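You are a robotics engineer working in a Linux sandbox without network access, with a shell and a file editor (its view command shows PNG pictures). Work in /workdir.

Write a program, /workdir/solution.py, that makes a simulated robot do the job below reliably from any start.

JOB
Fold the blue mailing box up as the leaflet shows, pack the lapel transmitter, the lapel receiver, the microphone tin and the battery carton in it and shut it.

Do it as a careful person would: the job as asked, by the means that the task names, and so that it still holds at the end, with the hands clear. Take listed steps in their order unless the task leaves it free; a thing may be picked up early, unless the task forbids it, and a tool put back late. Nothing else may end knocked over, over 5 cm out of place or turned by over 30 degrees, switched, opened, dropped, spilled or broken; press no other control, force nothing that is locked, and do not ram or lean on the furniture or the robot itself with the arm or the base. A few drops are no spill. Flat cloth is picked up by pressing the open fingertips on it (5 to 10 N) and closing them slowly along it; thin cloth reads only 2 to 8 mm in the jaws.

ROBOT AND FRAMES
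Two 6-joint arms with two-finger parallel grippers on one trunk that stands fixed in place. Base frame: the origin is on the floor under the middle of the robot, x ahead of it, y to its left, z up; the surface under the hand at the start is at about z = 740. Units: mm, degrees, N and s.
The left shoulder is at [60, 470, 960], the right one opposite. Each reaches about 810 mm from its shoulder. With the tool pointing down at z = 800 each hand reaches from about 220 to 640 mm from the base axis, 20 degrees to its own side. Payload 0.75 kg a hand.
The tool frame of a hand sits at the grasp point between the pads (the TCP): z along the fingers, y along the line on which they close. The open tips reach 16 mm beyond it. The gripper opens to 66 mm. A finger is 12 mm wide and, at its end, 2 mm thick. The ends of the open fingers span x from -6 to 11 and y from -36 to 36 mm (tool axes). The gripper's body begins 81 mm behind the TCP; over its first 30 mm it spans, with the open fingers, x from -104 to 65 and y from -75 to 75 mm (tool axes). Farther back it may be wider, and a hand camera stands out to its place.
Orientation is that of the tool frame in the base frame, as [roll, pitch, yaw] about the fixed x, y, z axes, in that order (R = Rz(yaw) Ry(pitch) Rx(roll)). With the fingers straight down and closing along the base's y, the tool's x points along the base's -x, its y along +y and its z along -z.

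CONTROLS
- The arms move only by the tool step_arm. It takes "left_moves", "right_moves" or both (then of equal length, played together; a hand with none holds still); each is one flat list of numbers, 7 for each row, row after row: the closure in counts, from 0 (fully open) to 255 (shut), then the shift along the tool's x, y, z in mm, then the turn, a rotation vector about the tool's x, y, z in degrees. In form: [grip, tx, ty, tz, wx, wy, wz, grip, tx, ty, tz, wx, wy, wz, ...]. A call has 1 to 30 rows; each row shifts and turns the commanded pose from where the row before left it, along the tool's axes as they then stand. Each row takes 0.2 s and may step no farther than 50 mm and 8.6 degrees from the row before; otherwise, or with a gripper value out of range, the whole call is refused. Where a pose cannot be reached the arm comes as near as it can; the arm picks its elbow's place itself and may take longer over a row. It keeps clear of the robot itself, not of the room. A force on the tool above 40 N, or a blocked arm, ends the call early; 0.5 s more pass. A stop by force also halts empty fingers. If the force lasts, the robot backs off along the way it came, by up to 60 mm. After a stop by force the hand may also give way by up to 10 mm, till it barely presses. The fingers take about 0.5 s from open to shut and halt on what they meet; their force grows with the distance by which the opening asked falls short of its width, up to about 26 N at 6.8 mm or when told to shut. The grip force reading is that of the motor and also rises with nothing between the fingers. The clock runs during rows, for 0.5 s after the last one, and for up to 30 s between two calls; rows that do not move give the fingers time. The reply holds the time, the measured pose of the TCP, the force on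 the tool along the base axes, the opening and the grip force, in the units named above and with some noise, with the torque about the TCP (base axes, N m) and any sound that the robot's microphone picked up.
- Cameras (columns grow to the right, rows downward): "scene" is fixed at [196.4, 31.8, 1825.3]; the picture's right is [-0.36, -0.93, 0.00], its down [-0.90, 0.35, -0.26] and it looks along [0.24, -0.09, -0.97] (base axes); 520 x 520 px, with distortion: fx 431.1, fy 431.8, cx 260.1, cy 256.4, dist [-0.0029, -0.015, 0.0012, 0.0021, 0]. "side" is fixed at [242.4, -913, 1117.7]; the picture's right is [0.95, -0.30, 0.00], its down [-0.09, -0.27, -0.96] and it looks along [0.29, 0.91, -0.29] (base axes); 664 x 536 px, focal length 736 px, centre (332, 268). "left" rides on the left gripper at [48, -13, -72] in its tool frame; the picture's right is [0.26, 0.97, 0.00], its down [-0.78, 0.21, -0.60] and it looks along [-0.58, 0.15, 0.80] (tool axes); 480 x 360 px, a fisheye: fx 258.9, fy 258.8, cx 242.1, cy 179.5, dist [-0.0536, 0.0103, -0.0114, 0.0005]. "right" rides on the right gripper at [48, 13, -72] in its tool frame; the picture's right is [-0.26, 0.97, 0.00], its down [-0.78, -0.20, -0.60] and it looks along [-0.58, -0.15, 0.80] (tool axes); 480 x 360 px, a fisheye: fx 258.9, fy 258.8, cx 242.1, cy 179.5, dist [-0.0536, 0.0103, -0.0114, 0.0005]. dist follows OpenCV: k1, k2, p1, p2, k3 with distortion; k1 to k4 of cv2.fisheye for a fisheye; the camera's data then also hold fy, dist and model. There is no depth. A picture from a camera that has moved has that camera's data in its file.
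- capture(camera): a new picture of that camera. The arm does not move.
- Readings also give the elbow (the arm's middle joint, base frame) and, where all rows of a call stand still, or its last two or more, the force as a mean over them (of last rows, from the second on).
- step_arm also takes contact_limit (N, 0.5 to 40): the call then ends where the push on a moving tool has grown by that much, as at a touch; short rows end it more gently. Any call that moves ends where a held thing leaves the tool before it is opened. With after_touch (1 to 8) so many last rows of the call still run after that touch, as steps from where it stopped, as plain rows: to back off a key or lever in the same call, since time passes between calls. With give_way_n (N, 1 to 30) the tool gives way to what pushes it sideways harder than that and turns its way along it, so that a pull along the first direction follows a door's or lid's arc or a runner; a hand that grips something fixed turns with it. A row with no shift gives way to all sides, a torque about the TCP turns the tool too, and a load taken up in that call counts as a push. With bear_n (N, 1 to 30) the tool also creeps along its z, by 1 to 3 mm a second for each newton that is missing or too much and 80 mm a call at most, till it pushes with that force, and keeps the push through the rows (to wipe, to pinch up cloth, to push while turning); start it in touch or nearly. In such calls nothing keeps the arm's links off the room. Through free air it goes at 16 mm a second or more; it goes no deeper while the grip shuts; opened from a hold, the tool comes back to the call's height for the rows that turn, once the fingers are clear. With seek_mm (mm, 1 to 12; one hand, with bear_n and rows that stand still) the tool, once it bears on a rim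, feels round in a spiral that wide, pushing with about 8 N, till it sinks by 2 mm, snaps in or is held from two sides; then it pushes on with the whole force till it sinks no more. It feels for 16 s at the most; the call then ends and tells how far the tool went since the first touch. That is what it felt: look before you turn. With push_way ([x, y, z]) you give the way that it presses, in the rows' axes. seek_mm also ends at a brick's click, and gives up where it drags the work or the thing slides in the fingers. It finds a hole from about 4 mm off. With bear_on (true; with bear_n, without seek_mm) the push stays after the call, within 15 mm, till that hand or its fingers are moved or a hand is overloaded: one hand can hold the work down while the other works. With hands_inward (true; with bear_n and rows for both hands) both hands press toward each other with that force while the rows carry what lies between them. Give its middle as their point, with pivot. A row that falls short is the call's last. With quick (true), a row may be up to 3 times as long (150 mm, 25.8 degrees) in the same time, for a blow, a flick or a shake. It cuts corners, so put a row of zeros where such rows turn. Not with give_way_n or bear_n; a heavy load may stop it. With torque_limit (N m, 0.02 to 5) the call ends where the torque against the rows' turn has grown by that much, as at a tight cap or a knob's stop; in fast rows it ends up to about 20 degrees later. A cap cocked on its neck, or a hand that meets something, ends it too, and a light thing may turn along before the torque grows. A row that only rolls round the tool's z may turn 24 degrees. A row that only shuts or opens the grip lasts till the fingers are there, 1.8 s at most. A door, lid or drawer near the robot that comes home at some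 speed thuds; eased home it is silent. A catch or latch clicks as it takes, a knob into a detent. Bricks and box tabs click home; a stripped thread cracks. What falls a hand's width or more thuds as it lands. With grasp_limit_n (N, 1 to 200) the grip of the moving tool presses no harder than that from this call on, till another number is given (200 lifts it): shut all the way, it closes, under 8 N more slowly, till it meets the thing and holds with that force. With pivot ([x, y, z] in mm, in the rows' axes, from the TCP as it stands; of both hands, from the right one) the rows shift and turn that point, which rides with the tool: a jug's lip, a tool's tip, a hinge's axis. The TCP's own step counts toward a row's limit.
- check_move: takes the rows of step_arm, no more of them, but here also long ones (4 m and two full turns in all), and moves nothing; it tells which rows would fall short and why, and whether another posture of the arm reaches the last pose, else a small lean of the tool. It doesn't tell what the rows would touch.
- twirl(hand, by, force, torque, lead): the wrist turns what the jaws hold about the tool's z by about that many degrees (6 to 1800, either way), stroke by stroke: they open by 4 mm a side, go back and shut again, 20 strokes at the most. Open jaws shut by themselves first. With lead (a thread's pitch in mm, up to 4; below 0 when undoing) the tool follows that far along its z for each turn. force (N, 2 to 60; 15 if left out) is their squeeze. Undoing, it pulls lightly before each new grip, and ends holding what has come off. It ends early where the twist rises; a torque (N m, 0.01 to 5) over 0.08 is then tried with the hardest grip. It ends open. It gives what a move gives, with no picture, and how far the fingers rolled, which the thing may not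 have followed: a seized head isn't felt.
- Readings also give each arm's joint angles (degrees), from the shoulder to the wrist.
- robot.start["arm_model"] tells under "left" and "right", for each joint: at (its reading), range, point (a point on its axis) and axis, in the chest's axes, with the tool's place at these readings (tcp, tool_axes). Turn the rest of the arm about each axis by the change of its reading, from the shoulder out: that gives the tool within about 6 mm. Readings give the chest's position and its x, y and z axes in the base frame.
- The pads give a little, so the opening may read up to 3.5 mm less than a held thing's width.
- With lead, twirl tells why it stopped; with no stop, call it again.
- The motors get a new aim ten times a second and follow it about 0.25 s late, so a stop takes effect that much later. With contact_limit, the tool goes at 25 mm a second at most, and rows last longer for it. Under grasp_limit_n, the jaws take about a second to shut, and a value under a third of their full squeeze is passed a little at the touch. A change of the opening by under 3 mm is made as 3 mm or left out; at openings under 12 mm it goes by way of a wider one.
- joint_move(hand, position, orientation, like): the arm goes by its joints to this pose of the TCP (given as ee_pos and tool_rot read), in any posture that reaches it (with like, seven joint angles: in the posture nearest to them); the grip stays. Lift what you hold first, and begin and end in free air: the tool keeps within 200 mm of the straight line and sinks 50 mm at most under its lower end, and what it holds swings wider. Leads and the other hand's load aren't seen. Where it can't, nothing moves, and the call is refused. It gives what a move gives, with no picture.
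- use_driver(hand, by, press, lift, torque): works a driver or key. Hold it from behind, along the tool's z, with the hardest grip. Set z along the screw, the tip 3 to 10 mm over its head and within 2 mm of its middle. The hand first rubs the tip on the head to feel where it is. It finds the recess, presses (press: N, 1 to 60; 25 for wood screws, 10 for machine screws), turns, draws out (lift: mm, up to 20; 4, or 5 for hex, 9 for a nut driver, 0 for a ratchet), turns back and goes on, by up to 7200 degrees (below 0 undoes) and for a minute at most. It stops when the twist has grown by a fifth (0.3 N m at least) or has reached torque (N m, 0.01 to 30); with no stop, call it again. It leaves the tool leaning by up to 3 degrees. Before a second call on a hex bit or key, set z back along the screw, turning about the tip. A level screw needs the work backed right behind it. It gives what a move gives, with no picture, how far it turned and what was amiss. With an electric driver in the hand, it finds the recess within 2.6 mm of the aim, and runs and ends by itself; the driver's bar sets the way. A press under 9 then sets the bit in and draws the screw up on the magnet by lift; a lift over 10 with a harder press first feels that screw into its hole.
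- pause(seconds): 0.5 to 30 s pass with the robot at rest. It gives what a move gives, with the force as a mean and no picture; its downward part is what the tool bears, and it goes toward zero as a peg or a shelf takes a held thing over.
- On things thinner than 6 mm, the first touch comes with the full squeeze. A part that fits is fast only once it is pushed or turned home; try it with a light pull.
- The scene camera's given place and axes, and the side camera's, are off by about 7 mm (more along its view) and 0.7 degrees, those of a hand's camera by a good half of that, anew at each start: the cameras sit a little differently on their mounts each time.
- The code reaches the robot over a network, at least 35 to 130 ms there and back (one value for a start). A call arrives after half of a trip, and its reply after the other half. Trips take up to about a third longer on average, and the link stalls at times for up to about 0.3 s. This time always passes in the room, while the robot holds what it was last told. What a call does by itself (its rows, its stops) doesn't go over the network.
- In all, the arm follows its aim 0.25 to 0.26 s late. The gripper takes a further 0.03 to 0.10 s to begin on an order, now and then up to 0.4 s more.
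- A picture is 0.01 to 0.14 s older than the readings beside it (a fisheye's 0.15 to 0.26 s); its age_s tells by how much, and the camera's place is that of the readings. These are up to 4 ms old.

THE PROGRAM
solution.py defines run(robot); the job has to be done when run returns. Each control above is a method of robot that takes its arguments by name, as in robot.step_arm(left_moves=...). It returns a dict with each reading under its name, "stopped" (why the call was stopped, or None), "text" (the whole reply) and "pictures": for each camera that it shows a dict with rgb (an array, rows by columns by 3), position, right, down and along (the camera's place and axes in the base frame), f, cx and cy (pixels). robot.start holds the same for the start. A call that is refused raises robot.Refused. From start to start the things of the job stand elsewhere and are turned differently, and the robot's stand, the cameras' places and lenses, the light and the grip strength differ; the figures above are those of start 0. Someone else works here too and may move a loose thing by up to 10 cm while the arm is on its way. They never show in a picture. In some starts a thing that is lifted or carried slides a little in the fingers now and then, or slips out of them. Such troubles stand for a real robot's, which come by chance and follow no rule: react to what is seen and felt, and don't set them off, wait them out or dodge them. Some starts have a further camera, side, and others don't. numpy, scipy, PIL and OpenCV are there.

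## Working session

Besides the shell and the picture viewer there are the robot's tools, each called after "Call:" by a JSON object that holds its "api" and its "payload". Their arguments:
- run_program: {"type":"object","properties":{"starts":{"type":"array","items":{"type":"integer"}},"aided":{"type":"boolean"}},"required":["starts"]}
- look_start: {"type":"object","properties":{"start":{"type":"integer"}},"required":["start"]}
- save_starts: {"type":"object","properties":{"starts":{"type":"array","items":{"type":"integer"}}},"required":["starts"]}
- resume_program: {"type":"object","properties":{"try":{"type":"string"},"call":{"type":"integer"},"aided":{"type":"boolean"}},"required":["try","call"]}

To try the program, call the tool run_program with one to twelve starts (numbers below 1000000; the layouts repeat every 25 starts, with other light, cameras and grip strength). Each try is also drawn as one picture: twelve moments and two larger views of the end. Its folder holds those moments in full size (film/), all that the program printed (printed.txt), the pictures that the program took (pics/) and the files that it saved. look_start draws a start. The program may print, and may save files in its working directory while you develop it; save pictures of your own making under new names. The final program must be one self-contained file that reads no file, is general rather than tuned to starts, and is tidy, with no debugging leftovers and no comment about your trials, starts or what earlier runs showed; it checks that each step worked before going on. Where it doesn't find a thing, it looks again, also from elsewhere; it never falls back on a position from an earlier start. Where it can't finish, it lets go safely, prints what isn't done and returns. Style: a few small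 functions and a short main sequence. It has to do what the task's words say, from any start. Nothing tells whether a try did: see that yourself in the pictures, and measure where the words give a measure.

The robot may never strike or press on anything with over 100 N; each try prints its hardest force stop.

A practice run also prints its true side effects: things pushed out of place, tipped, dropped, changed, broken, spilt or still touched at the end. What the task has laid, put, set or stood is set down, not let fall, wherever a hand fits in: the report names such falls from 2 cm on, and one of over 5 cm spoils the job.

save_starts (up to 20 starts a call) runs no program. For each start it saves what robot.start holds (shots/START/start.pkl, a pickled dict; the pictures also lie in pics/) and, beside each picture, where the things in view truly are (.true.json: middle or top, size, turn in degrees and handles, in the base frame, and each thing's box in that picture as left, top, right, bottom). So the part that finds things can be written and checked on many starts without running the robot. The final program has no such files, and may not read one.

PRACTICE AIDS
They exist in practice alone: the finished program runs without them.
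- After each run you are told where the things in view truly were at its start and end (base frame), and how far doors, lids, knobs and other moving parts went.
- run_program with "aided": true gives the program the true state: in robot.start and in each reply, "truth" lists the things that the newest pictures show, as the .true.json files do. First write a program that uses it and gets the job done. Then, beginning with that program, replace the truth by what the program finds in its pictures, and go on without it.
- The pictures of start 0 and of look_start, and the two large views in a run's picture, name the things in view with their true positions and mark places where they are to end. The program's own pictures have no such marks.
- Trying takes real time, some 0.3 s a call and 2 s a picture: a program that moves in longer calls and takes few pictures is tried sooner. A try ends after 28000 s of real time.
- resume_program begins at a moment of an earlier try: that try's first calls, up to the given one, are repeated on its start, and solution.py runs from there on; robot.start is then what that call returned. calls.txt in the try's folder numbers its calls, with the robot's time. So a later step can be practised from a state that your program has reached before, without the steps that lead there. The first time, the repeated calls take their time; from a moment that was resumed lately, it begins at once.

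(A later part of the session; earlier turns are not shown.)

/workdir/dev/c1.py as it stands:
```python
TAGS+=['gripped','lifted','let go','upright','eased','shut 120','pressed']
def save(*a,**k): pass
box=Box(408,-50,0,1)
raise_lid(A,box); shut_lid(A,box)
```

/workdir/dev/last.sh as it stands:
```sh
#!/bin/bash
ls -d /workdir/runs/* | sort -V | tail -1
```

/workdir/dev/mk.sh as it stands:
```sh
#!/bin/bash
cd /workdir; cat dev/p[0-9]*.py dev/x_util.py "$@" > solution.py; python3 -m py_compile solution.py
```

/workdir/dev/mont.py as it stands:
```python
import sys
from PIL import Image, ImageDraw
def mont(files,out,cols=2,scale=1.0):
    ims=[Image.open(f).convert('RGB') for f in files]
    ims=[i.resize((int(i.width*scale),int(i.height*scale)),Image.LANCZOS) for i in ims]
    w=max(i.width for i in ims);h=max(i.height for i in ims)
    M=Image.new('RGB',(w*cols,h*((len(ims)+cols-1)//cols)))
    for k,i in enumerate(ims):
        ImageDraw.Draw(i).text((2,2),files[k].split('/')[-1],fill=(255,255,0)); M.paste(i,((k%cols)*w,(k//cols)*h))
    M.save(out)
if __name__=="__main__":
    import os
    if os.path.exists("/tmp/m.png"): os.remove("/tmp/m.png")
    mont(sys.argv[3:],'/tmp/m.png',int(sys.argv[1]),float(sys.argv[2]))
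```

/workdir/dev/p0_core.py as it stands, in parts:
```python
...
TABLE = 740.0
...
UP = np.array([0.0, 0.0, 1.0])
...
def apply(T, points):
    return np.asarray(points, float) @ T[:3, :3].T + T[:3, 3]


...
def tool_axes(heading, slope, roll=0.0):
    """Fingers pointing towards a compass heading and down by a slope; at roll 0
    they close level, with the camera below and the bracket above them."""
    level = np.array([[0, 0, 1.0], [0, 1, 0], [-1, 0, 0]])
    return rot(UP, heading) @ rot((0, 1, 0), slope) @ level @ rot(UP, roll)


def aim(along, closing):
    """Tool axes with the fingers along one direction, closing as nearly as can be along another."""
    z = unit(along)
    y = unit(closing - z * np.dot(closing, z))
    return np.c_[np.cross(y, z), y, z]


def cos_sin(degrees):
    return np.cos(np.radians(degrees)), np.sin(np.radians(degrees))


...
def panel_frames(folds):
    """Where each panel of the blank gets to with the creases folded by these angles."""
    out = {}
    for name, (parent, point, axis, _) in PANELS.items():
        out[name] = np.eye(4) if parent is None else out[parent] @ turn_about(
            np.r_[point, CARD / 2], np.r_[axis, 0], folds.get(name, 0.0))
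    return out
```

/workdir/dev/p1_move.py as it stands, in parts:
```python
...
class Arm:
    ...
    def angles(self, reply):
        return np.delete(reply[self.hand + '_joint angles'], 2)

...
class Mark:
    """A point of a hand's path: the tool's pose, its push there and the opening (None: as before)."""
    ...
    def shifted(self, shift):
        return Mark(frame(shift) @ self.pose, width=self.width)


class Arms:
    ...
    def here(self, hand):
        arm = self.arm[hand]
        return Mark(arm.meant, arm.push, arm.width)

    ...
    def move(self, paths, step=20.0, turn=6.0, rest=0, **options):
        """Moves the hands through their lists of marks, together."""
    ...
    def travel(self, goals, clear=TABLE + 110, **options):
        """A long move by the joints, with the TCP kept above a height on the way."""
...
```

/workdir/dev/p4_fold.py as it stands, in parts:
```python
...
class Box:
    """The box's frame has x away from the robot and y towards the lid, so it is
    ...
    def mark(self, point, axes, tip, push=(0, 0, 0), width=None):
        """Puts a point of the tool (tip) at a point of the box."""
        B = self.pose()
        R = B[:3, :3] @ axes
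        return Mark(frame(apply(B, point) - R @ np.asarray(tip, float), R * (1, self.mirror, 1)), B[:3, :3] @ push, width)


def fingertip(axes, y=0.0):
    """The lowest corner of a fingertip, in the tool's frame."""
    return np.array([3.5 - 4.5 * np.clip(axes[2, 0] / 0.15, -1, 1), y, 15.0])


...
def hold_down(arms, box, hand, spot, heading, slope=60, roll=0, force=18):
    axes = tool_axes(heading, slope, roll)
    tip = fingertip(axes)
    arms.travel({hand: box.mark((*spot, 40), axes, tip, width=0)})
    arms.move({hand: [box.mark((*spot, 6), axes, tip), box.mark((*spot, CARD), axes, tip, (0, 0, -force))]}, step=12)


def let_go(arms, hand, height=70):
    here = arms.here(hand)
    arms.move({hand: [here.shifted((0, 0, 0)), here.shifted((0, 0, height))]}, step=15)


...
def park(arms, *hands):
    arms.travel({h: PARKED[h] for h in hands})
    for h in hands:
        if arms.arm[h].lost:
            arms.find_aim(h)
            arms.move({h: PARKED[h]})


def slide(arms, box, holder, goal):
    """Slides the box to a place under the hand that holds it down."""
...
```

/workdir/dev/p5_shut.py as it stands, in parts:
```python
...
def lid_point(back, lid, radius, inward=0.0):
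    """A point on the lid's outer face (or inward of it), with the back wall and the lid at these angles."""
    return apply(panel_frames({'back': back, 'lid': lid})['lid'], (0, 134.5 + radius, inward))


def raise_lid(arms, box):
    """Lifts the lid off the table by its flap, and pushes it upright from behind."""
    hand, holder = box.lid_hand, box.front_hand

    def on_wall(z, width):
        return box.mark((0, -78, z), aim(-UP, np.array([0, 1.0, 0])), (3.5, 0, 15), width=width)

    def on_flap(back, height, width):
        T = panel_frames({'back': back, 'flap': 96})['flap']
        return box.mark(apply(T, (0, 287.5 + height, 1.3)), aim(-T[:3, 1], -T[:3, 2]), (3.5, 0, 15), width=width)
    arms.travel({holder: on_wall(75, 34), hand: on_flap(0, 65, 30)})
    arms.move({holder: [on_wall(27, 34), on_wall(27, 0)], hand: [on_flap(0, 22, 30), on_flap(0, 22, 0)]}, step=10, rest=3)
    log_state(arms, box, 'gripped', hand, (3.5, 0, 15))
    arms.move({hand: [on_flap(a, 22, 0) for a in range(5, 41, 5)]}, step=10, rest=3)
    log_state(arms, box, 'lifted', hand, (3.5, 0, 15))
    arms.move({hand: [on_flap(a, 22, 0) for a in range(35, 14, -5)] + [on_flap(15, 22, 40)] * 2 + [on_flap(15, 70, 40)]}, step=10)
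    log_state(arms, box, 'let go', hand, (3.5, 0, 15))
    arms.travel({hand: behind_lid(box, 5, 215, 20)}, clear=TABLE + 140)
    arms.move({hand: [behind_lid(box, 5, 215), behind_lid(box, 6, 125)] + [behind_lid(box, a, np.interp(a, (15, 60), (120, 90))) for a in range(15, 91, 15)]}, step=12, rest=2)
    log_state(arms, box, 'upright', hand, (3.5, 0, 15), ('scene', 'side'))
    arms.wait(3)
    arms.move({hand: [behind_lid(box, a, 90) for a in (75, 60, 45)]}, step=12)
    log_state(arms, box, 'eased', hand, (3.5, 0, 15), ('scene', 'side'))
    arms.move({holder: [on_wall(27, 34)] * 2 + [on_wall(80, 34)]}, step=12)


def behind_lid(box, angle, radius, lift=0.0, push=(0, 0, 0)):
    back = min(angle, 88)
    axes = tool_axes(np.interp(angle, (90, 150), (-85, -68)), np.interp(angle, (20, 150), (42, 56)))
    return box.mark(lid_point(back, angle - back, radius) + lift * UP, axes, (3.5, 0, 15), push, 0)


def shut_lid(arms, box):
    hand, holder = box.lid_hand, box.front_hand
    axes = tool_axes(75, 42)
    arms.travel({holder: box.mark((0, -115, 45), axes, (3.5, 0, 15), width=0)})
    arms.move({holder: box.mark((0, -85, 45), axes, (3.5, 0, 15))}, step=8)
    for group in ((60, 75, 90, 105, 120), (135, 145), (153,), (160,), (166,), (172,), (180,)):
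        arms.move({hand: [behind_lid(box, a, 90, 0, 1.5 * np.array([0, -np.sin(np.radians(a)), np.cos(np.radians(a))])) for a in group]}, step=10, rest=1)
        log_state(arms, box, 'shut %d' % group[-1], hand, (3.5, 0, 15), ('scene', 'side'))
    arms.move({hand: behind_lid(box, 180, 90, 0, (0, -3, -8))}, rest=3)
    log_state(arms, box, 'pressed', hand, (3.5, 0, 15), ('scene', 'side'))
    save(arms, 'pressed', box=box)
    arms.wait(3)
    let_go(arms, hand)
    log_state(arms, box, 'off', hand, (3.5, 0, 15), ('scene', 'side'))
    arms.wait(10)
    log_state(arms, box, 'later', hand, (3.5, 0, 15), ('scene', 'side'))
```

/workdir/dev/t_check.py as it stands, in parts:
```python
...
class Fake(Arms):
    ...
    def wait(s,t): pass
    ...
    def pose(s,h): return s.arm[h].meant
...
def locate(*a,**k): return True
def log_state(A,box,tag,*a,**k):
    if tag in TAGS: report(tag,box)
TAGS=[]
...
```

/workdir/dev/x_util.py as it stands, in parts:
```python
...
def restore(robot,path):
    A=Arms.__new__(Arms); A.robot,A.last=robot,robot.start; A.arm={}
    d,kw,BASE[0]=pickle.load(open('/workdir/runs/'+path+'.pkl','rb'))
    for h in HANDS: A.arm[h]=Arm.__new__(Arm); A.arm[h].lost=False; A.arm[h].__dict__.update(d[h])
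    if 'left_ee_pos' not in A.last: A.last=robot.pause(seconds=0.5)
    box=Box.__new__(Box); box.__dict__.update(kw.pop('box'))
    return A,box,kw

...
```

View /tmp/m.png

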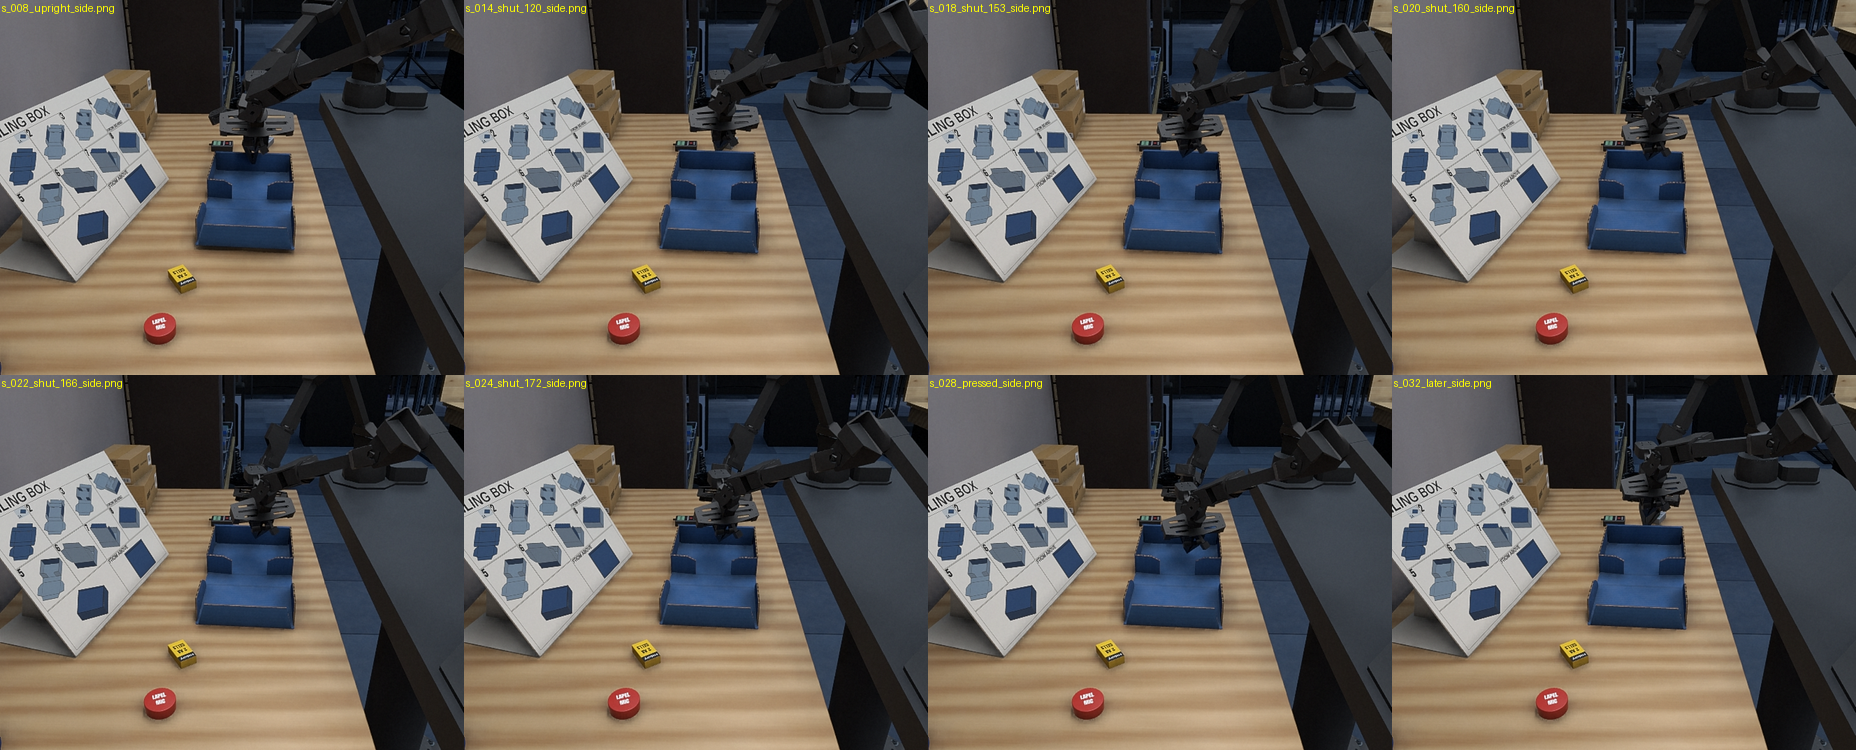

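```bash
cd /workdir; python3 - <<'EOF'
s=open('dev/p5_shut.py').read()
a=s.index('def raise_lid'); b=s.index('def behind_lid')
new='''def raise_lid(arms, box):
    """Lifts the lid off the table by the friction of the fingertips on its end, and pushes it upright from behind."""
    hand, holder = box.lid_hand, box.front_hand
    axes = tool_axes(-85, 42)

    def on_wall(z, width):
        return box.mark((0, -78, z), aim(-UP, np.array([0, 1.0, 0])), (3.5, 0, 15), width=width)

    def at_end(angle, beyond, force=0.0, lift=0.0):
        c, s = cos_sin(angle)
        point = lid_point(0.3 * angle, 0.7 * angle, 154.3 + beyond, 7) + lift * UP
        return box.mark(point, axes, (-1, 0, 15), -force * np.array([0, c, s]), 0)
    arms.travel({holder: on_wall(75, 34), hand: at_end(0, 15, lift=20)})
    arms.move({holder: [on_wall(27, 34), on_wall(27, 0)], hand: at_end(0, 8, lift=2)}, step=10, rest=3)
    arms.move({holder: Mark(arms.pose(holder), box.pose()[:3, :3] @ (0, 4, -5)), hand: at_end(0, 0, 8, 2)}, step=4, rest=1)
    log_state(arms, box, 'gripped', hand, (-1, 0, 15))
    arms.move({hand: [at_end(a, 0, 8) for a in range(5, 71, 5)]}, step=10, rest=3)
    log_state(arms, box, 'lifted', hand, (-1, 0, 15), ('scene', 'side'))
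    arms.move({hand: [at_end(a, 0, 6) for a in (60, 50, 40, 30)] + [at_end(25, 20), at_end(3, 20)]}, step=12)
    log_state(arms, box, 'let go', hand, (3.5, 0, 15), ('scene', 'side'))
    arms.move({hand: [behind_lid(box, 5, 135)] + [behind_lid(box, a, np.interp(a, (15, 60), (125, 90))) for a in range(15, 91, 15)]}, step=12, rest=2)
    log_state(arms, box, 'upright', hand, (3.5, 0, 15), ('scene', 'side'))
    arms.wait(3)
    arms.move({hand: [behind_lid(box, a, 90) for a in (75, 60, 45)]}, step=12)
    log_state(arms, box, 'eased', hand, (3.5, 0, 15), ('scene', 'side'))
    arms.move({holder: [on_wall(27, 34)] * 2 + [on_wall(80, 34)]}, step=12)


'''
s=s[:a]+new+s[b:]
open('dev/p5_shut.py','w').write(s)
EOF
python3 dev/t_check.py dev/c1.py | grep -v right
cat > dev/e2.py <<'EOF'
def run(robot):
    A,box,_=restore(robot,'044_start10/flap')
    locate(A,box); hold_down(A,box,'left',(0,180),-60,70); slide(A,box,'left',(408,-50)); let_go(A,'left'); park(A,'left','right'); locate(A,box); save(A,'slid',box=box)
    raise_lid(A,box); save(A,'raised',box=box); locate(A,box); shut_lid(A,box); save(A,'shut',box=box)
EOF
dev/mk.sh dev/e2.py
```

```text
gripped: rows 27 hands (302, 26)
   left  spare 257 q2max  35 q4    0..  85 q5   45..  64 q6 -148..   8 jump   8 | body z  13 plate 142 leaflet 146 card  48
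lifted: rows 28 hands (190, 27)
   left  spare 215 q2max  34 q4   65..  84 q5   42..  45 q6 -147..-103 jump   1 | body z  20 plate 153 leaflet 150 card  52
let go: rows 22 hands (198, 0)
   left  spare 219 q2max  34 q4   66..  81 q5   43..  47 q6 -147..-105 jump   2 | body z  21 plate 153 leaflet 151 card  68
   left  spare 147 q2max  34 q4   46..  86 q5   37..  46 q6 -147.. -75 jump   3 | body z  22 plate 153 leaflet 151 card  38
eased: rows 11 hands (103, 0)
   left  spare 156 q2max  25 q4   49..  71 q5   37..  38 q6 -112.. -79 jump   3 | body z 114 plate 166 leaflet 205 card 112
shut 120: rows 50 hands (124, 49)
   left  spare 120 q2max  32 q4   31..  71 q5   33..  38 q6 -112.. -50 jump   4 | body z 114 plate 166 leaflet 205 card 112
pressed: rows 15 hands (37, 12)
   left  spare  88 q2max  45 q4   15..  28 q5   27..  32 q6  -46.. -25 jump   4 | body z  86 plate 143 leaflet 206 card  85
```

Call:
{"api": "resume_program", "payload": {"try": "044_start10", "call": 350, "aided": true}}

```text
start 10: the program ran to its end; ended at 715 s after 65 calls; force stops 0; side effects: lapel box front is still touched; picture: runs/046_start10/film.png
truly, at the start (base frame, mm): blue mailing box middle [388.0, -31.0, 741.0], turned 1.0 degrees; lapel transmitter middle [514.0, -312.0, 750.0], turned -90.0 degrees; blue mailing box inside top [388.0, -30.0, 743.0], turned 1.0 degrees; lapel receiver middle [383.0, -343.0, 750.0], turned -22.0 degrees; microphone tin middle [565.0, 422.0, 749.0], turned -160.0 degrees; battery carton middle [548.0, 304.0, 748.0], turned 34.0 degrees; blue mailing box front wall middle [389.0, -140.0, 741.0], turned to -0.0 degrees (shut 90.0, open 0.0); blue mailing box left lid wing middle [268.0, 182.0, 741.0], turned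 to 0.0 degrees (shut 90.0, open 0.0); blue mailing box lid middle [385.0, 180.0, 741.0], turned to 0.0 degrees (shut 90.0, open 0.0); blue mailing box back wall middle [387.0, 77.0, 741.0], turned to -0.0 degrees (shut 90.0, open 0.0); blue mailing box wall top middle [390.0, -170.0, 741.0], turned to -0.0 degrees (shut 90.0, open 0.0); blue mailing box left back ear middle [259.0, 74.0, 741.0], turned to 0.0 degrees (shut 90.0, open 0.0); blue mailing box left front ear middle [261.0, -141.0, 741.0], turned to -0.0 degrees (shut 90.0, open 0.0); blue mailing box inner wall middle [390.0, -199.0, 741.0], turned to -0.0 degrees (shut 90.0, open 0.0); blue mailing box left side middle [260.0, -33.0, 741.0], turned to 0.0 degrees (shut 90.0, open 0.0); blue mailing box lid flap middle [384.0, 278.0, 741.0], turned to 0.0 degrees (shut 90.0, open 0.0)
truly, at the end (base frame, mm): blue mailing box middle [411.0, -62.0, 741.0], turned 0.0 degrees; lapel transmitter middle [514.0, -312.0, 750.0], turned -90.0 degrees; blue mailing box inside top [411.0, -60.0, 743.0], turned 0.0 degrees; lapel receiver middle [383.0, -343.0, 750.0], turned -22.0 degrees; microphone tin middle [565.0, 422.0, 749.0], turned -160.0 degrees; battery carton middle [548.0, 304.0, 748.0], turned 34.0 degrees; blue mailing box wall top middle [411.0, -141.0, 795.0], turned to 90.0 degrees (shut 90.0, open 0.0); blue mailing box front wall middle [411.0, -144.0, 768.0], turned to 89.5 degrees (shut 90.0, open 0.0); blue mailing box inner wall middle [411.0, -137.0, 768.0], turned to 89.3 degrees (shut 90.0, open 0.0); blue mailing box left front ear middle [338.0, -140.0, 768.0], turned to 89.6 degrees (shut 90.0, open 0.0); blue mailing box right front ear middle [483.0, -141.0, 768.0], turned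 to 89.6 degrees (shut 90.0, open 0.0); blue mailing box left side middle [309.0, -62.0, 768.0], turned to 89.3 degrees (shut 90.0, open 0.0); blue mailing box right side middle [512.0, -62.0, 768.0], turned to 90.2 degrees (shut 90.0, open 0.0); blue mailing box right back ear middle [483.0, 19.0, 768.0], turned to 84.8 degrees (shut 90.0, open 0.0); blue mailing box left back ear middle [338.0, 18.0, 768.0], turned to 86.3 degrees (shut 90.0, open 0.0); blue mailing box back wall middle [411.0, 46.0, 741.0], turned to 0.0 degrees (shut 90.0, open 0.0)
truly, parts that move: blue mailing box front wall turns from 90 (shut) to 0 (open) degrees: -0 at the start, -0 to 89.6 on the way, 89.5 at the end; blue mailing box left lid wing turns from 90 (shut) to 0 (open) degrees: 0 at the start, 0 to 89 on the way, 89 at the end; blue mailing box lid turns from 90 (shut) to 0 (open) degrees: 0 at the start, 0 to 0.3 on the way, 0 at the end; blue mailing box back wall turns from 90 (shut) to 0 (open) degrees: -0 at the start, -0.1 to -0 on the way, 0 at the end; blue mailing box wall top turns from 90 (shut) to 0 (open) degrees: -0 at the start, -0 to 91.2 on the way, 90 at the end; blue mailing box left back ear turns from 90 (shut) to 0 (open) degrees: 0 at the start, 0 to 86.5 on the way, 86.3 at the end; blue mailing box left front ear turns from 90 (shut) to 0 (open) degrees: -0 at the start, -0 to 89.6 on the way, 89.6 at the end; blue mailing box inner wall turns from 90 (shut) to 0 (open) degrees: -0 at the start, -0 to 89.3 on the way, 89.3 at the end
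```

```bash
cd /workdir; R=$(dev/last.sh); echo $R; sed -e 's/[LR][F]ear=[0-9]* //g;s/Fw=[0-9]* //;s/inw=[0-9]* //;s/wtop=[0-9]*//;s/[LR]side=[0-9]* //g' $R/log.txt; python3 dev/mont.py 4 0.7 $R/s_*lifted_side.png $R/s_*upright_side.png $R/s_*120_side.png $R/s_*153_side.png $R/s_*166_side.png $R/s_*172_side.png $R/s_*pressed_side.png $R/s_*later_side.png
```

```text
/workdir/runs/046_start10
saved slid resume at 361
# gripped tip [  0.6 287.4  10.9] err [ 0.6 -1.4  1.9] w 0.0 | [411.0, -65.0] 0.0 Lwing=89 flap=121 Rwing=87 
# lifted tip [ -5.6 179.5 155.2] err [ -5.6   1.1 -12. ] w 0.0 | [411.0, -65.0] 0.0 LBear=86 Lwing=89 flap=96 
# let go tip [  0.6 312.5  14.7] err [0.9 1.3 1.1] w 0.0 | [411.0, -65.0] 0.0 Lwing=89 flap=96 Rwing=87 
# upright tip [  0.8  86.8 144.7] err [0.8 2.1 0.4] w 0.0 | [411.0, -65.0] 0.0 LBear=86 RBear=85 
# eased tip [  1.  185.8 102.6] err [1.  2.3 1.1] w 0.0 | [411.0, -65.0] 0.0 Lwing=89 flap=96 Rwing=87 
saved raised resume at 380
# shut 120 tip [  0.1  38.6 132.2] err [ 0.1 -0.9 -0.7] w 0.0 | [411.0, -63.0] 0.0 LBear=86 RBear=85 
# shut 145 tip [ -0.1  11.3 104.2] err [-0.1  0.9 -2.8] w 0.0 | [411.0, -63.0] 0.0 LBear=86 RBear=85 
# shut 153 tip [ 1.1  5.  93.9] err [ 1.1  1.3 -2.3] w 0.0 | [411.0, -63.0] 0.0 LBear=86 RBear=85 
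# shut 160 tip [ 1.6  2.3 83.8] err [ 1.6  3.1 -2.5] w 0.0 | [411.0, -63.0] 0.0 LBear=86 RBear=85 
# shut 166 tip [ 0.6 -1.1 75.7] err [ 0.6  2.5 -1.6] w 0.0 | [411.0, -63.0] 0.0 LBear=86 RBear=85 
# shut 172 tip [ 0.7 -2.8 65.7] err [ 0.7  2.8 -2.4] w 0.0 | [411.0, -63.0] 0.0 LBear=86 RBear=85 
# shut 180 tip [ 1.  -3.4 53.3] err [ 1.   3.2 -2.3] w 0.0 | [411.0, -63.0] 0.0 LBear=86 RBear=85 
# pressed tip [-8.5 -2.3 36.7] err [ -8.5   4.3 -18.9] w 0.0 | [411.0, -63.0] 0.0 LBear=86 RBear=85 
saved pressed resume at 408
# off tip [  3.3  -2.7 128.2] err [3.3 4.  2.6] w 0.0 | [411.0, -62.0] 0.0 LBear=86 RBear=85 
# later tip [  4.7  -3.  132.6] err [4.7 3.6 7. ] w 0.0 | [411.0, -62.0] 0.0 LBear=86 RBear=85 
saved shut resume at 415
```

View /tmp/m.png

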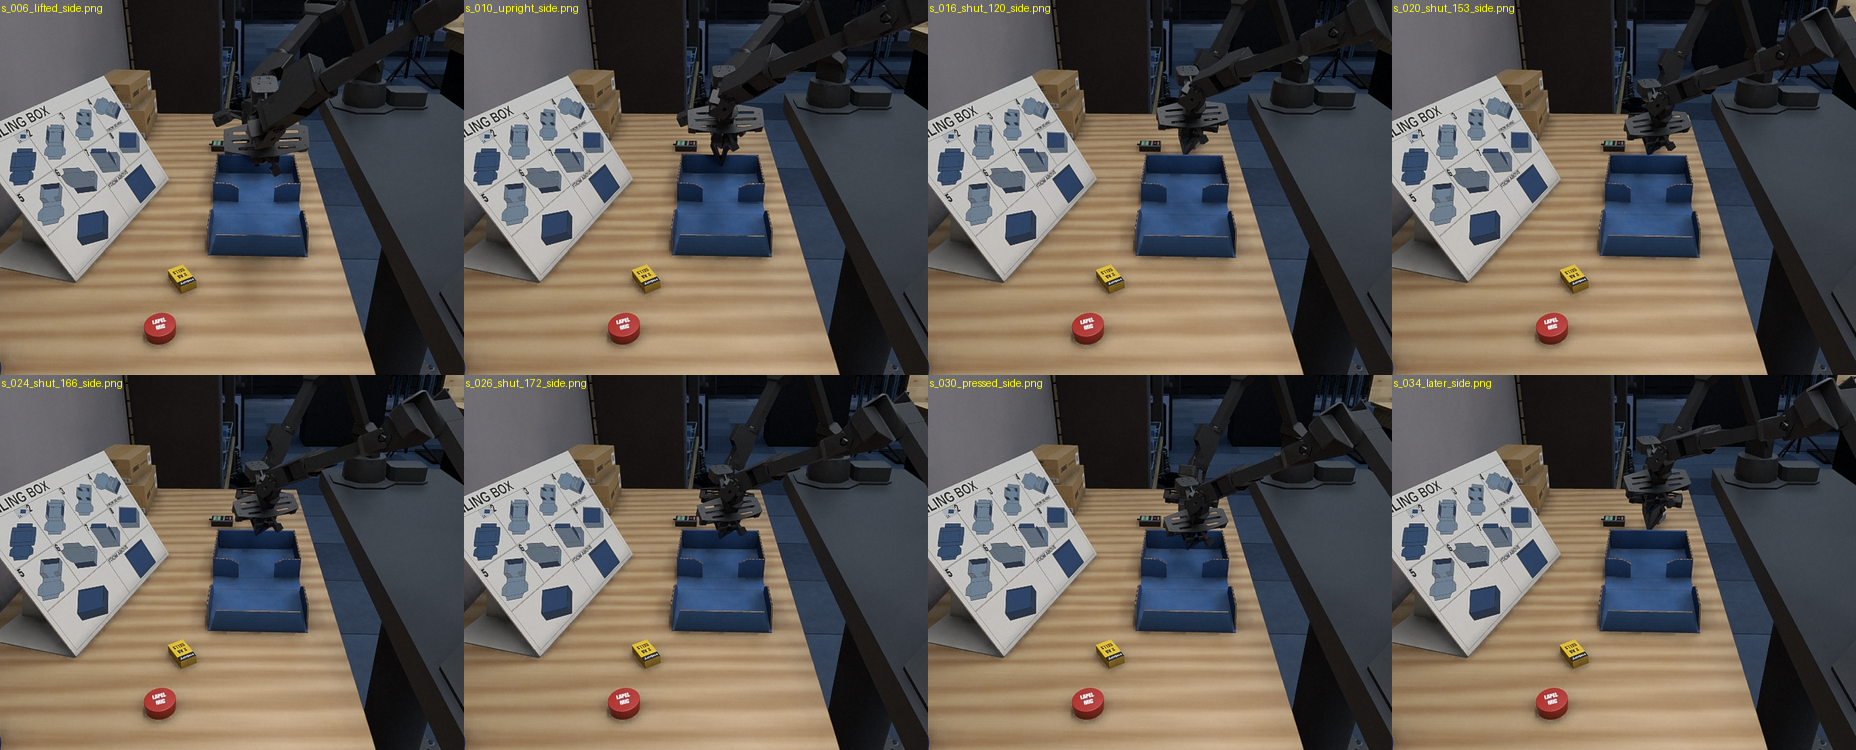

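```bash
cd /workdir; python3 - <<'EOF'
s=open('dev/p5_shut.py').read()
a=s.index('def raise_lid'); b=s.index('def behind_lid')
new='''def raise_lid(arms, box):
    """Swings the lid off the table by a wing, and pushes it upright from behind."""
    hand, holder = box.lid_hand, box.front_hand

    def on_wall(z, width):
        return box.mark((30, -78, z), aim(-UP, np.array([0, 1.0, 0])), (3.5, 0, 15), width=width)

    def on_wing(back, width, off=0.0):
        T, axes = panel_frames({'back': back})['lid'], tool_axes(-90, 62)
        return box.mark(apply(T, (-96, 195, 20) - off * axes[:, 2]), T[:3, :3] @ axes, (3.5, 0, 15), width=width)
    arms.travel({holder: on_wall(75, 34), hand: on_wing(0, 34, 50)})
    arms.move({holder: [on_wall(27, 34), on_wall(27, 0)], hand: [on_wing(0, 34), on_wing(0, 0)]}, step=10, rest=3)
    arms.move({holder: Mark(arms.pose(holder), -6 * UP)})
    log_state(arms, box, 'gripped', hand, (3.5, 0, 15))
    arms.move({hand: [on_wing(a, 0) for a in range(5, 61, 5)]}, step=10, rest=5)
    log_state(arms, box, 'lifted', hand, (3.5, 0, 15), ('scene', 'side'))
    arms.move({hand: [on_wing(a, 0) for a in (52, 44, 36, 28)] + [on_wing(28, 34)] * 2 + [on_wing(28, 34, 50)]}, step=12)
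    log_state(arms, box, 'let go', hand, (3.5, 0, 15), ('scene', 'side'))
    arms.travel({hand: behind_lid(box, 4, 200)}, clear=TABLE + 170)
    arms.move({hand: [behind_lid(box, 5, 125)] + [behind_lid(box, a, np.interp(a, (15, 60), (120, 90))) for a in range(15, 91, 15)]}, step=12, rest=2)
    log_state(arms, box, 'upright', hand, (3.5, 0, 15), ('scene', 'side'))
    arms.wait(3)
    arms.move({hand: [behind_lid(box, a, 90) for a in (75, 60, 45)]}, step=12)
    log_state(arms, box, 'eased', hand, (3.5, 0, 15), ('scene', 'side'))
    arms.move({holder: [on_wall(27, 34)] * 2 + [on_wall(80, 34)]}, step=12)


'''
s=s[:a]+new+s[b:]
s=s.replace("(0, -85, 45), axes","(0, -87, 45), axes")
open('dev/p5_shut.py','w').write(s)
EOF
sed -i 's/Box(408,-50,0,1)/Box(411,-65,0,1)/' dev/c1.py; python3 dev/t_check.py dev/c1.py | grep -v right | head -8
cat > dev/e2.py <<'EOF'
def run(robot):
    A,box,_=restore(robot,'046_start10/slid')
    raise_lid(A,box); save(A,'raised',box=box); locate(A,box); shut_lid(A,box); save(A,'shut',box=box)
EOF
dev/mk.sh dev/e2.py
```

```text
gripped: rows 27 hands (178, 23)
   left  spare 254 q2max  26 q4    0..  57 q5   23..  64 q6  -98..   8 jump   7 | body z  60 plate  69 leaflet 238 card  59
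lifted: rows 24 hands (53, 23)
   left  spare  14 q2max  59 q4  -14..  47 q5   24.. 112 q6  -87.. -26 jump   9 | body z  69 plate  69 leaflet 243 card  67
let go: rows 15 hands (61, 0)
   left  spare  31 q2max  52 q4  -12..   0 q5   55.. 103 q6  -34.. -26 jump   9 | body z 142 plate 101 leaflet 281 card 141
   left  spare 134 q2max  35 q4    0..  87 q5   37..  68 q6 -146.. -34 jump  10 | body z  23 plate 156 leaflet 149 card  30
eased: rows 11 hands (104, 0)
```

```bash
cd /workdir; sed -i 's/tool_axes(-90, 62)/tool_axes(-90, 59)/; s/range(5, 61, 5)/range(5, 56, 5)/; s/(52, 44, 36, 28)/(46, 37, 28)/' dev/p5_shut.py; python3 dev/t_check.py dev/c1.py | grep -v right | head -4; dev/mk.sh dev/e2.py
```

```text
gripped: rows 27 hands (185, 23)
   left  spare 260 q2max  26 q4    0..  68 q5   24..  64 q6 -109..   8 jump   9 | body z  55 plate  69 leaflet 236 card  54
lifted: rows 22 hands (68, 21)
   left  spare  44 q2max  48 q4  -10..  57 q5   24..  97 q6  -98.. -26 jump  10 | body z  64 plate  69 leaflet 241 card  63
```

Call:
{"api": "resume_program", "payload": {"try": "046_start10", "call": 361, "aided": true}}

```text
start 10: the program ran to its end; ended at 724 s after 55 calls; force stops 1, the hardest at 40 N; side effects: lapel box lid is still touched; picture: runs/047_start10/film.png
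truly, at the start (base frame, mm): blue mailing box middle [388.0, -31.0, 741.0], turned 1.0 degrees; lapel transmitter middle [514.0, -312.0, 750.0], turned -90.0 degrees; blue mailing box inside top [388.0, -30.0, 743.0], turned 1.0 degrees; lapel receiver middle [383.0, -343.0, 750.0], turned -22.0 degrees; microphone tin middle [565.0, 422.0, 749.0], turned -160.0 degrees; battery carton middle [548.0, 304.0, 748.0], turned 34.0 degrees; blue mailing box front wall middle [389.0, -140.0, 741.0], turned to -0.0 degrees (shut 90.0, open 0.0); blue mailing box left lid wing middle [268.0, 182.0, 741.0], turned to 0.0 degrees (shut 90.0, open 0.0); blue mailing box lid middle [385.0, 180.0, 741.0], turned to 0.0 degrees (shut 90.0, open 0.0); blue mailing box back wall middle [387.0, 77.0, 741.0], turned to -0.0 degrees (shut 90.0, open 0.0); blue mailing box wall top middle [390.0, -170.0, 741.0], turned to -0.0 degrees (shut 90.0, open 0.0); blue mailing box left back ear middle [259.0, 74.0, 741.0], turned to 0.0 degrees (shut 90.0, open 0.0); blue mailing box left front ear middle [261.0, -141.0, 741.0], turned to -0.0 degrees (shut 90.0, open 0.0); blue mailing box inner wall middle [390.0, -199.0, 741.0], turned to -0.0 degrees (shut 90.0, open 0.0); blue mailing box left side middle [260.0, -33.0, 741.0], turned to 0.0 degrees (shut 90.0, open 0.0); blue mailing box lid flap middle [384.0, 278.0, 741.0], turned to 0.0 degrees (shut 90.0, open 0.0)
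truly, at the end (base frame, mm): blue mailing box middle [457.0, -204.0, 755.0], turned 20.0 degrees; lapel transmitter middle [514.0, -312.0, 750.0], turned -90.0 degrees; blue mailing box inside top [456.0, -203.0, 757.0], turned 20.0 degrees; lapel receiver middle [383.0, -346.0, 750.0], turned -23.0 degrees; microphone tin middle [565.0, 422.0, 749.0], turned -160.0 degrees; battery carton middle [548.0, 304.0, 748.0], turned 34.0 degrees; blue mailing box lid middle [414.0, -88.0, 891.0], turned to 1.7 degrees (shut 90.0, open 0.0); blue mailing box back wall middle [426.0, -120.0, 794.0], turned to 59.8 degrees (shut 90.0, open 0.0); blue mailing box lid flap middle [413.0, -85.0, 969.0], turned to 95.0 degrees (shut 90.0, open 0.0); blue mailing box left back ear middle [363.0, -160.0, 795.0], turned to 87.5 degrees (shut 90.0, open 0.0); blue mailing box left side middle [363.0, -244.0, 781.0], turned to 89.2 degrees (shut 90.0, open 0.0); blue mailing box right lid wing middle [512.0, -71.0, 901.0], turned to 86.9 degrees (shut 90.0, open 0.0); blue mailing box inner wall middle [484.0, -278.0, 769.0], turned to 90.5 degrees (shut 90.0, open 0.0); blue mailing box wall top middle [487.0, -285.0, 794.0], turned to 88.7 degrees (shut 90.0, open 0.0); blue mailing box front wall middle [486.0, -284.0, 768.0], turned to 89.5 degrees (shut 90.0, open 0.0); blue mailing box right back ear middle [499.0, -110.0, 795.0], turned to 87.4 degrees (shut 90.0, open 0.0)
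truly, parts that move: blue mailing box front wall turns from 90 (shut) to 0 (open) degrees: -0 at the start, -0 to 90.5 on the way, 89.5 at the end; blue mailing box left lid wing turns from 90 (shut) to 0 (open) degrees: 0 at the start, 0 to 91.4 on the way, 89 at the end; blue mailing box lid turns from 90 (shut) to 0 (open) degrees: 0 at the start, -1.5 to 12 on the way, 1.7 at the end; blue mailing box back wall turns from 90 (shut) to 0 (open) degrees: -0 at the start, -0.1 to 91.3 on the way, 59.8 at the end; blue mailing box wall top turns from 90 (shut) to 0 (open) degrees: -0 at the start, -0 to 91.2 on the way, 88.7 at the end; blue mailing box left back ear turns from 90 (shut) to 0 (open) degrees: 0 at the start, 0 to 90.4 on the way, 87.5 at the end; blue mailing box left front ear turns from 90 (shut) to 0 (open) degrees: -0 at the start, -0 to 89.8 on the way, 89.8 at the end; blue mailing box inner wall turns from 90 (shut) to 0 (open) degrees: -0 at the start, -0 to 90.5 on the way, 90.5 at the end
```

```bash
cd /workdir; R=$(dev/last.sh); echo $R; sed -e 's/[LR][F]ear=[0-9]* //g;s/Fw=[0-9]* //;s/inw=[0-9]* //;s/wtop=[0-9]*//;s/[LR]side=[0-9]* //g' $R/log.txt; python3 dev/mont.py 4 0.7 $R/s_*lifted_side.png $R/s_*upright_side.png $R/s_*120_side.png $R/s_*153_side.png $R/s_*166_side.png $R/s_*172_side.png $R/s_*pressed_side.png $R/s_*later_side.png
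```

```text
/workdir/runs/047_start10
# gripped tip [-94.1 195.4  20.7] err [1.9 0.4 0.7] w 1.9 | [413.0, -65.0] 0.0 LBear=86 Lwing=90 flap=95 
# lifted tip [-95.  135.9 103.8] err [ 1.   4.6 -1.2] w 1.9 | [412.0, -65.0] 0.0 tilt 2 Bw=45 LBear=86 Lwing=91 lid=8 flap=95 RBear=87 
# let go tip [-93.8 176.7 119.7] err [ 2.2  1.2 -1.3] w 33.9 | [412.0, -65.0] 0.0 LBear=86 Lwing=89 flap=95 RBear=86 
# upright tip [  3.8  88.9 143. ] err [ 3.8  4.2 -1.2] w 0.0 | [418.0, -74.0] -2.0 Bw=81 LBear=89 Lwing=89 lid=10 flap=95 Rwing=87 
# eased tip [  0.5 186.5 100.5] err [ 0.5  3.  -1. ] w 0.0 | [418.0, -74.0] -2.0 Bw=50 Lwing=89 lid=2 flap=95 Rwing=87 
saved raised resume at 381
# shut 120 tip [ 14.1  47.7 139. ] err [14.1  8.2  6.1] w 0.0 | [424.0, -64.0] -5.0 tilt 38 Bw=90 Lwing=89 flap=95 Rwing=87 
# shut 145 tip [ 41.3  32.3 140.1] err [41.3 22.  33.2] w 0.0 | [444.0, -76.0] -12.0 tilt 39 Bw=91 Lwing=89 flap=95 Rwing=87 
# shut 153 tip [ 49.9  28.2 140.1] err [49.9 24.5 43.8] w 0.0 | [451.0, -79.0] -15.0 tilt 39 Bw=91 Lwing=89 flap=95 Rwing=87 
!! call 395 {'stopped in row 3 (left hand)': 'the force on the tool passed its limit at 40 N (the readings are from after the stop); the comma
# shut 160 tip [ 59.9  26.7 139.5] err [0. 0. 0.] w 0.0 | [457.0, -82.0] -18.0 tilt 38 Bw=90 Lwing=89 flap=95 Rwing=87 
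!! call 398 {'stopped in row 11 (left hand)': 'the arm was blocked (hand on something outside); the commanded pose is now the measured one'}
# shut 166 tip [76.3 52.5 87.6] err [0. 0. 0.] w 0.0 | [463.0, -89.0] -19.0 tilt 15 Bw=90 Lwing=89 lid=4 flap=95 Rwing=87 
!! call 401 {'stopped in row 11 (left hand)': 'the arm was blocked (hand on something outside); the commanded pose is now the measured one'}
# shut 172 tip [74.1 54.5 72.9] err [0. 0. 0.] w 0.0 | [462.0, -94.0] -16.0 tilt 9 Bw=91 Lwing=89 lid=8 flap=95 Rwing=87 
!! call 404 {'stopped in row 11 (left hand)': 'the arm was blocked (hand on something outside); the commanded pose is now the measured one'}
# shut 180 tip [64.  51.7 45.9] err [0. 0. 0.] w 0.0 | [458.0, -109.0] -10.0 Bw=91 Lwing=89 lid=11 flap=95 Rwing=87 
# pressed tip [47.1 41.9 37.1] err [ 47.1  48.6 -18.5] w 0.0 | [456.0, -122.0] -3.0 Bw=91 Lwing=89 lid=12 flap=95 Rwing=87 
saved pressed resume at 409
# off tip [  6.1  -2.1 124.8] err [ 6.1  4.6 -0.8] w 0.0 | [456.0, -203.0] 20.0 tilt 10 Bw=60 LBear=89 Lwing=89 lid=2 flap=95 RBear=87 Rwing=87 
# later tip [  3.   -5.2 128.4] err [3.  1.5 2.9] w 0.0 | [457.0, -204.0] 20.0 tilt 10 Bw=60 LBear=88 Lwing=89 lid=2 flap=95 RBear=87 Rwing=87 
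saved shut resume at 416
```

```bash
cd /workdir; cat > dev/p5_shut.py <<'EOF'


# ---------------------------------------------------------------- shutting

def lid_point(back, lid, radius, inward=0.0):
    """A point on the lid's outer face (or inward of it), with the back wall and the lid at these angles."""
    return apply(panel_frames({'back': back, 'lid': lid})['lid'], (0, 134.5 + radius, inward))


def press_rim(arms, box, force):
    axes = tool_axes(90, 48)
    tip = fingertip(axes)
    arms.travel({box.front_hand: box.mark((0, -77, 80), axes, tip, width=40)})
    arms.move({box.front_hand: [box.mark((0, -77, 59), axes, tip), box.mark((0, -77, 56), axes, tip, -4 * UP)]}, step=6, rest=1)
    arms.move({box.front_hand: box.mark((0, -77, 56), axes, tip, (0, 2, -force))}, rest=2)
    log_state(arms, box, 'rim', box.front_hand, tip)


def raise_lid(arms, box):
    """Swings the lid off the table by a wing."""
    hand = box.lid_hand

    def on_wing(back, width, off=0.0):
        T, axes = panel_frames({'back': back})['lid'], tool_axes(-90, 59)
        return box.mark(apply(T, (-96, 195, 20) - off * axes[:, 2]), T[:3, :3] @ axes, (3.5, 0, 15), width=width)
    arms.travel({hand: on_wing(0, 34, 50)})
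    arms.move({hand: [on_wing(0, 34), on_wing(0, 0)]}, step=10, rest=3)
    log_state(arms, box, 'gripped', hand, (3.5, 0, 15))
    arms.move({hand: [on_wing(a, 0) for a in range(5, 56, 5)]}, step=10, rest=5)
    log_state(arms, box, 'lifted', hand, (3.5, 0, 15), ('scene', 'side'))
    arms.move({hand: [on_wing(a, 0) for a in (46, 37, 28)] + [on_wing(28, 34)] * 2 + [on_wing(28, 34, 50)]}, step=12)
    log_state(arms, box, 'let go', hand, (3.5, 0, 15), ('scene', 'side'))


def behind_lid(box, angle, radius, force=0.0):
    back, (c, s) = min(angle, 88), cos_sin(angle)
    axes = tool_axes(np.interp(angle, (90, 150), (-85, -68)), np.interp(angle, (20, 150), (42, 56)))
    return box.mark(lid_point(back, angle - back, radius), axes, (3.5, 0, 15), force * np.array([0, -s, c]), 0)


def shut_lid(arms, box):
    hand, holder = box.lid_hand, box.front_hand
    arms.travel({hand: behind_lid(box, 4, 200)}, clear=TABLE + 170)
    arms.move({hand: [behind_lid(box, 5, 125)] + [behind_lid(box, a, np.interp(a, (15, 60), (120, 105)), 1) for a in range(15, 91, 15)]}, step=12, rest=2)
    log_state(arms, box, 'upright', hand, (3.5, 0, 15), ('scene', 'side'))
    for group in ((100, 110, 120), (135, 145), (153,), (160,), (166,), (172,), (180,)):
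        if group[-1] == 153:
            save(arms, 'over', box=box)
            arms.move({holder: [arms.here(holder).shifted((0, 0, 0)), arms.here(holder).shifted(box.pose()[:3, :3] @ (0, -40, 15))]}, step=10)
        if not arms.move({hand: [behind_lid(box, a, 105, 1.5) for a in group]}, step=10, rest=1):
            return
        log_state(arms, box, 'shut %d' % group[-1], hand, (3.5, 0, 15), ('scene', 'side'))
    arms.move({hand: behind_lid(box, 180, 105, 8)}, rest=3)
    log_state(arms, box, 'pressed', hand, (3.5, 0, 15), ('scene', 'side'))
    save(arms, 'pressed', box=box)
    arms.wait(3)
    let_go(arms, hand)
    log_state(arms, box, 'off', hand, (3.5, 0, 15), ('scene', 'side'))
    arms.wait(10)
    log_state(arms, box, 'later', hand, (3.5, 0, 15), ('scene', 'side'))
EOF
cat > dev/c1.py <<'EOF'
TAGS+=['lifted','upright','shut 145','pressed']
def save(*a,**k): pass
box=Box(411,-65,0,1)
press_rim(A,box,18); raise_lid(A,box); shut_lid(A,box)
EOF
python3 dev/t_check.py dev/c1.py
cat > dev/e2.py <<'EOF'
def run(robot):
    A,box,_=restore(robot,'046_start10/slid')
    press_rim(A,box,18); raise_lid(A,box); shut_lid(A,box); save(A,'shut',box=box)
EOF
dev/mk.sh dev/e2.py
```

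```text
lifted: rows 73 hands (60, 72)
   left  spare  44 q2max  48 q4  -10..  68 q5   24..  97 q6 -109..   8 jump  11 | body z  55 plate  69 leaflet 236 card  54
   right spare 204 q2max  30 q4    0..  67 q5   39..  64 q6 -115..   8 jump   7 | body z  77 plate 161 leaflet 174 card  75
upright: rows 56 hands (69, 0)
   left  spare  64 q2max  43 q4   -9..  87 q5   38..  89 q6 -146.. -26 jump  10 | body z  23 plate 100 leaflet 149 card  30
   right spare 206 q2max  30 q4   67..  67 q5   39..  39 q6 -115..-115 jump   0 | body z  77 plate 166 leaflet 174 card  75
shut 145: rows 11 hands (50, 10)
   left  spare  74 q2max  42 q4   14..  40 q5   36..  39 q6  -65.. -24 jump   4 | body z 145 plate 170 leaflet 238 card 144
   right spare 206 q2max  30 q4   67..  67 q5   39..  39 q6 -115..-115 jump   0 | body z  77 plate 166 leaflet 174 card  75
pressed: rows 21 hands (40, 16)
   left  spare  62 q2max  51 q4   12..  14 q5   32..  36 q6  -24.. -20 jump   1 | body z  86 plate 146 leaflet 204 card  85
   right spare 206 q2max  30 q4   65..  67 q5   39..  42 q6 -117..-115 jump   1 | body z  77 plate 166 leaflet 174 card  75
```

Call:
{"api": "resume_program", "payload": {"try": "046_start10", "call": 361, "aided": true}}

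```text
start 10: the program ran to its end; ended at 709 s after 50 calls; force stops 0; side effects: lapel box lid is still touched; picture: runs/048_start10/film.png
truly, at the start (base frame, mm): blue mailing box middle [388.0, -31.0, 741.0], turned 1.0 degrees; lapel transmitter middle [514.0, -312.0, 750.0], turned -90.0 degrees; blue mailing box inside top [388.0, -30.0, 743.0], turned 1.0 degrees; lapel receiver middle [383.0, -343.0, 750.0], turned -22.0 degrees; microphone tin middle [565.0, 422.0, 749.0], turned -160.0 degrees; battery carton middle [548.0, 304.0, 748.0], turned 34.0 degrees; blue mailing box front wall middle [389.0, -140.0, 741.0], turned to -0.0 degrees (shut 90.0, open 0.0); blue mailing box left lid wing middle [268.0, 182.0, 741.0], turned to 0.0 degrees (shut 90.0, open 0.0); blue mailing box lid middle [385.0, 180.0, 741.0], turned to 0.0 degrees (shut 90.0, open 0.0); blue mailing box back wall middle [387.0, 77.0, 741.0], turned to -0.0 degrees (shut 90.0, open 0.0); blue mailing box wall top middle [390.0, -170.0, 741.0], turned to -0.0 degrees (shut 90.0, open 0.0); blue mailing box left back ear middle [259.0, 74.0, 741.0], turned to 0.0 degrees (shut 90.0, open 0.0); blue mailing box left front ear middle [261.0, -141.0, 741.0], turned to -0.0 degrees (shut 90.0, open 0.0); blue mailing box inner wall middle [390.0, -199.0, 741.0], turned to -0.0 degrees (shut 90.0, open 0.0); blue mailing box left side middle [260.0, -33.0, 741.0], turned to 0.0 degrees (shut 90.0, open 0.0); blue mailing box lid flap middle [384.0, 278.0, 741.0], turned to 0.0 degrees (shut 90.0, open 0.0)
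truly, at the end (base frame, mm): blue mailing box middle [419.0, -122.0, 741.0], turned -1.0 degrees; lapel transmitter middle [514.0, -312.0, 750.0], turned -90.0 degrees; blue mailing box inside top [419.0, -120.0, 743.0], turned -1.0 degrees; lapel receiver middle [383.0, -343.0, 750.0], turned -22.0 degrees; microphone tin middle [565.0, 422.0, 749.0], turned -160.0 degrees; battery carton middle [548.0, 304.0, 748.0], turned 34.0 degrees; blue mailing box wall top middle [418.0, -200.0, 794.0], turned to 91.1 degrees (shut 90.0, open 0.0); blue mailing box lid middle [420.0, -74.0, 852.0], turned to 55.5 degrees (shut 90.0, open 0.0); blue mailing box lid flap middle [419.0, -140.0, 896.0], turned to 91.4 degrees (shut 90.0, open 0.0); blue mailing box inner wall middle [418.0, -196.0, 768.0], turned to 88.1 degrees (shut 90.0, open 0.0); blue mailing box front wall middle [418.0, -204.0, 768.0], turned to 89.5 degrees (shut 90.0, open 0.0); blue mailing box left lid wing middle [322.0, -91.0, 841.0], turned to 89.1 degrees (shut 90.0, open 0.0); blue mailing box right lid wing middle [517.0, -93.0, 841.0], turned to 87.2 degrees (shut 90.0, open 0.0); blue mailing box left side middle [317.0, -121.0, 768.0], turned to 89.4 degrees (shut 90.0, open 0.0); blue mailing box back wall middle [420.0, -33.0, 767.0], turned to 74.0 degrees (shut 90.0, open 0.0); blue mailing box left back ear middle [347.0, -42.0, 768.0], turned to 88.5 degrees (shut 90.0, open 0.0)
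truly, parts that move: blue mailing box front wall turns from 90 (shut) to 0 (open) degrees: -0 at the start, -0 to 90.5 on the way, 89.5 at the end; blue mailing box left lid wing turns from 90 (shut) to 0 (open) degrees: 0 at the start, 0 to 91.4 on the way, 89.1 at the end; blue mailing box lid turns from 90 (shut) to 0 (open) degrees: 0 at the start, -1.4 to 72.5 on the way, 55.5 at the end; blue mailing box back wall turns from 90 (shut) to 0 (open) degrees: -0 at the start, -0 to 90.5 on the way, 74 at the end; blue mailing box wall top turns from 90 (shut) to 0 (open) degrees: -0 at the start, -0 to 91.2 on the way, 91.1 at the end; blue mailing box left back ear turns from 90 (shut) to 0 (open) degrees: 0 at the start, 0 to 90.1 on the way, 88.5 at the end; blue mailing box left front ear turns from 90 (shut) to 0 (open) degrees: -0 at the start, -0 to 90.3 on the way, 89.8 at the end; blue mailing box inner wall turns from 90 (shut) to 0 (open) degrees: -0 at the start, -0 to 88.4 on the way, 88.1 at the end
```

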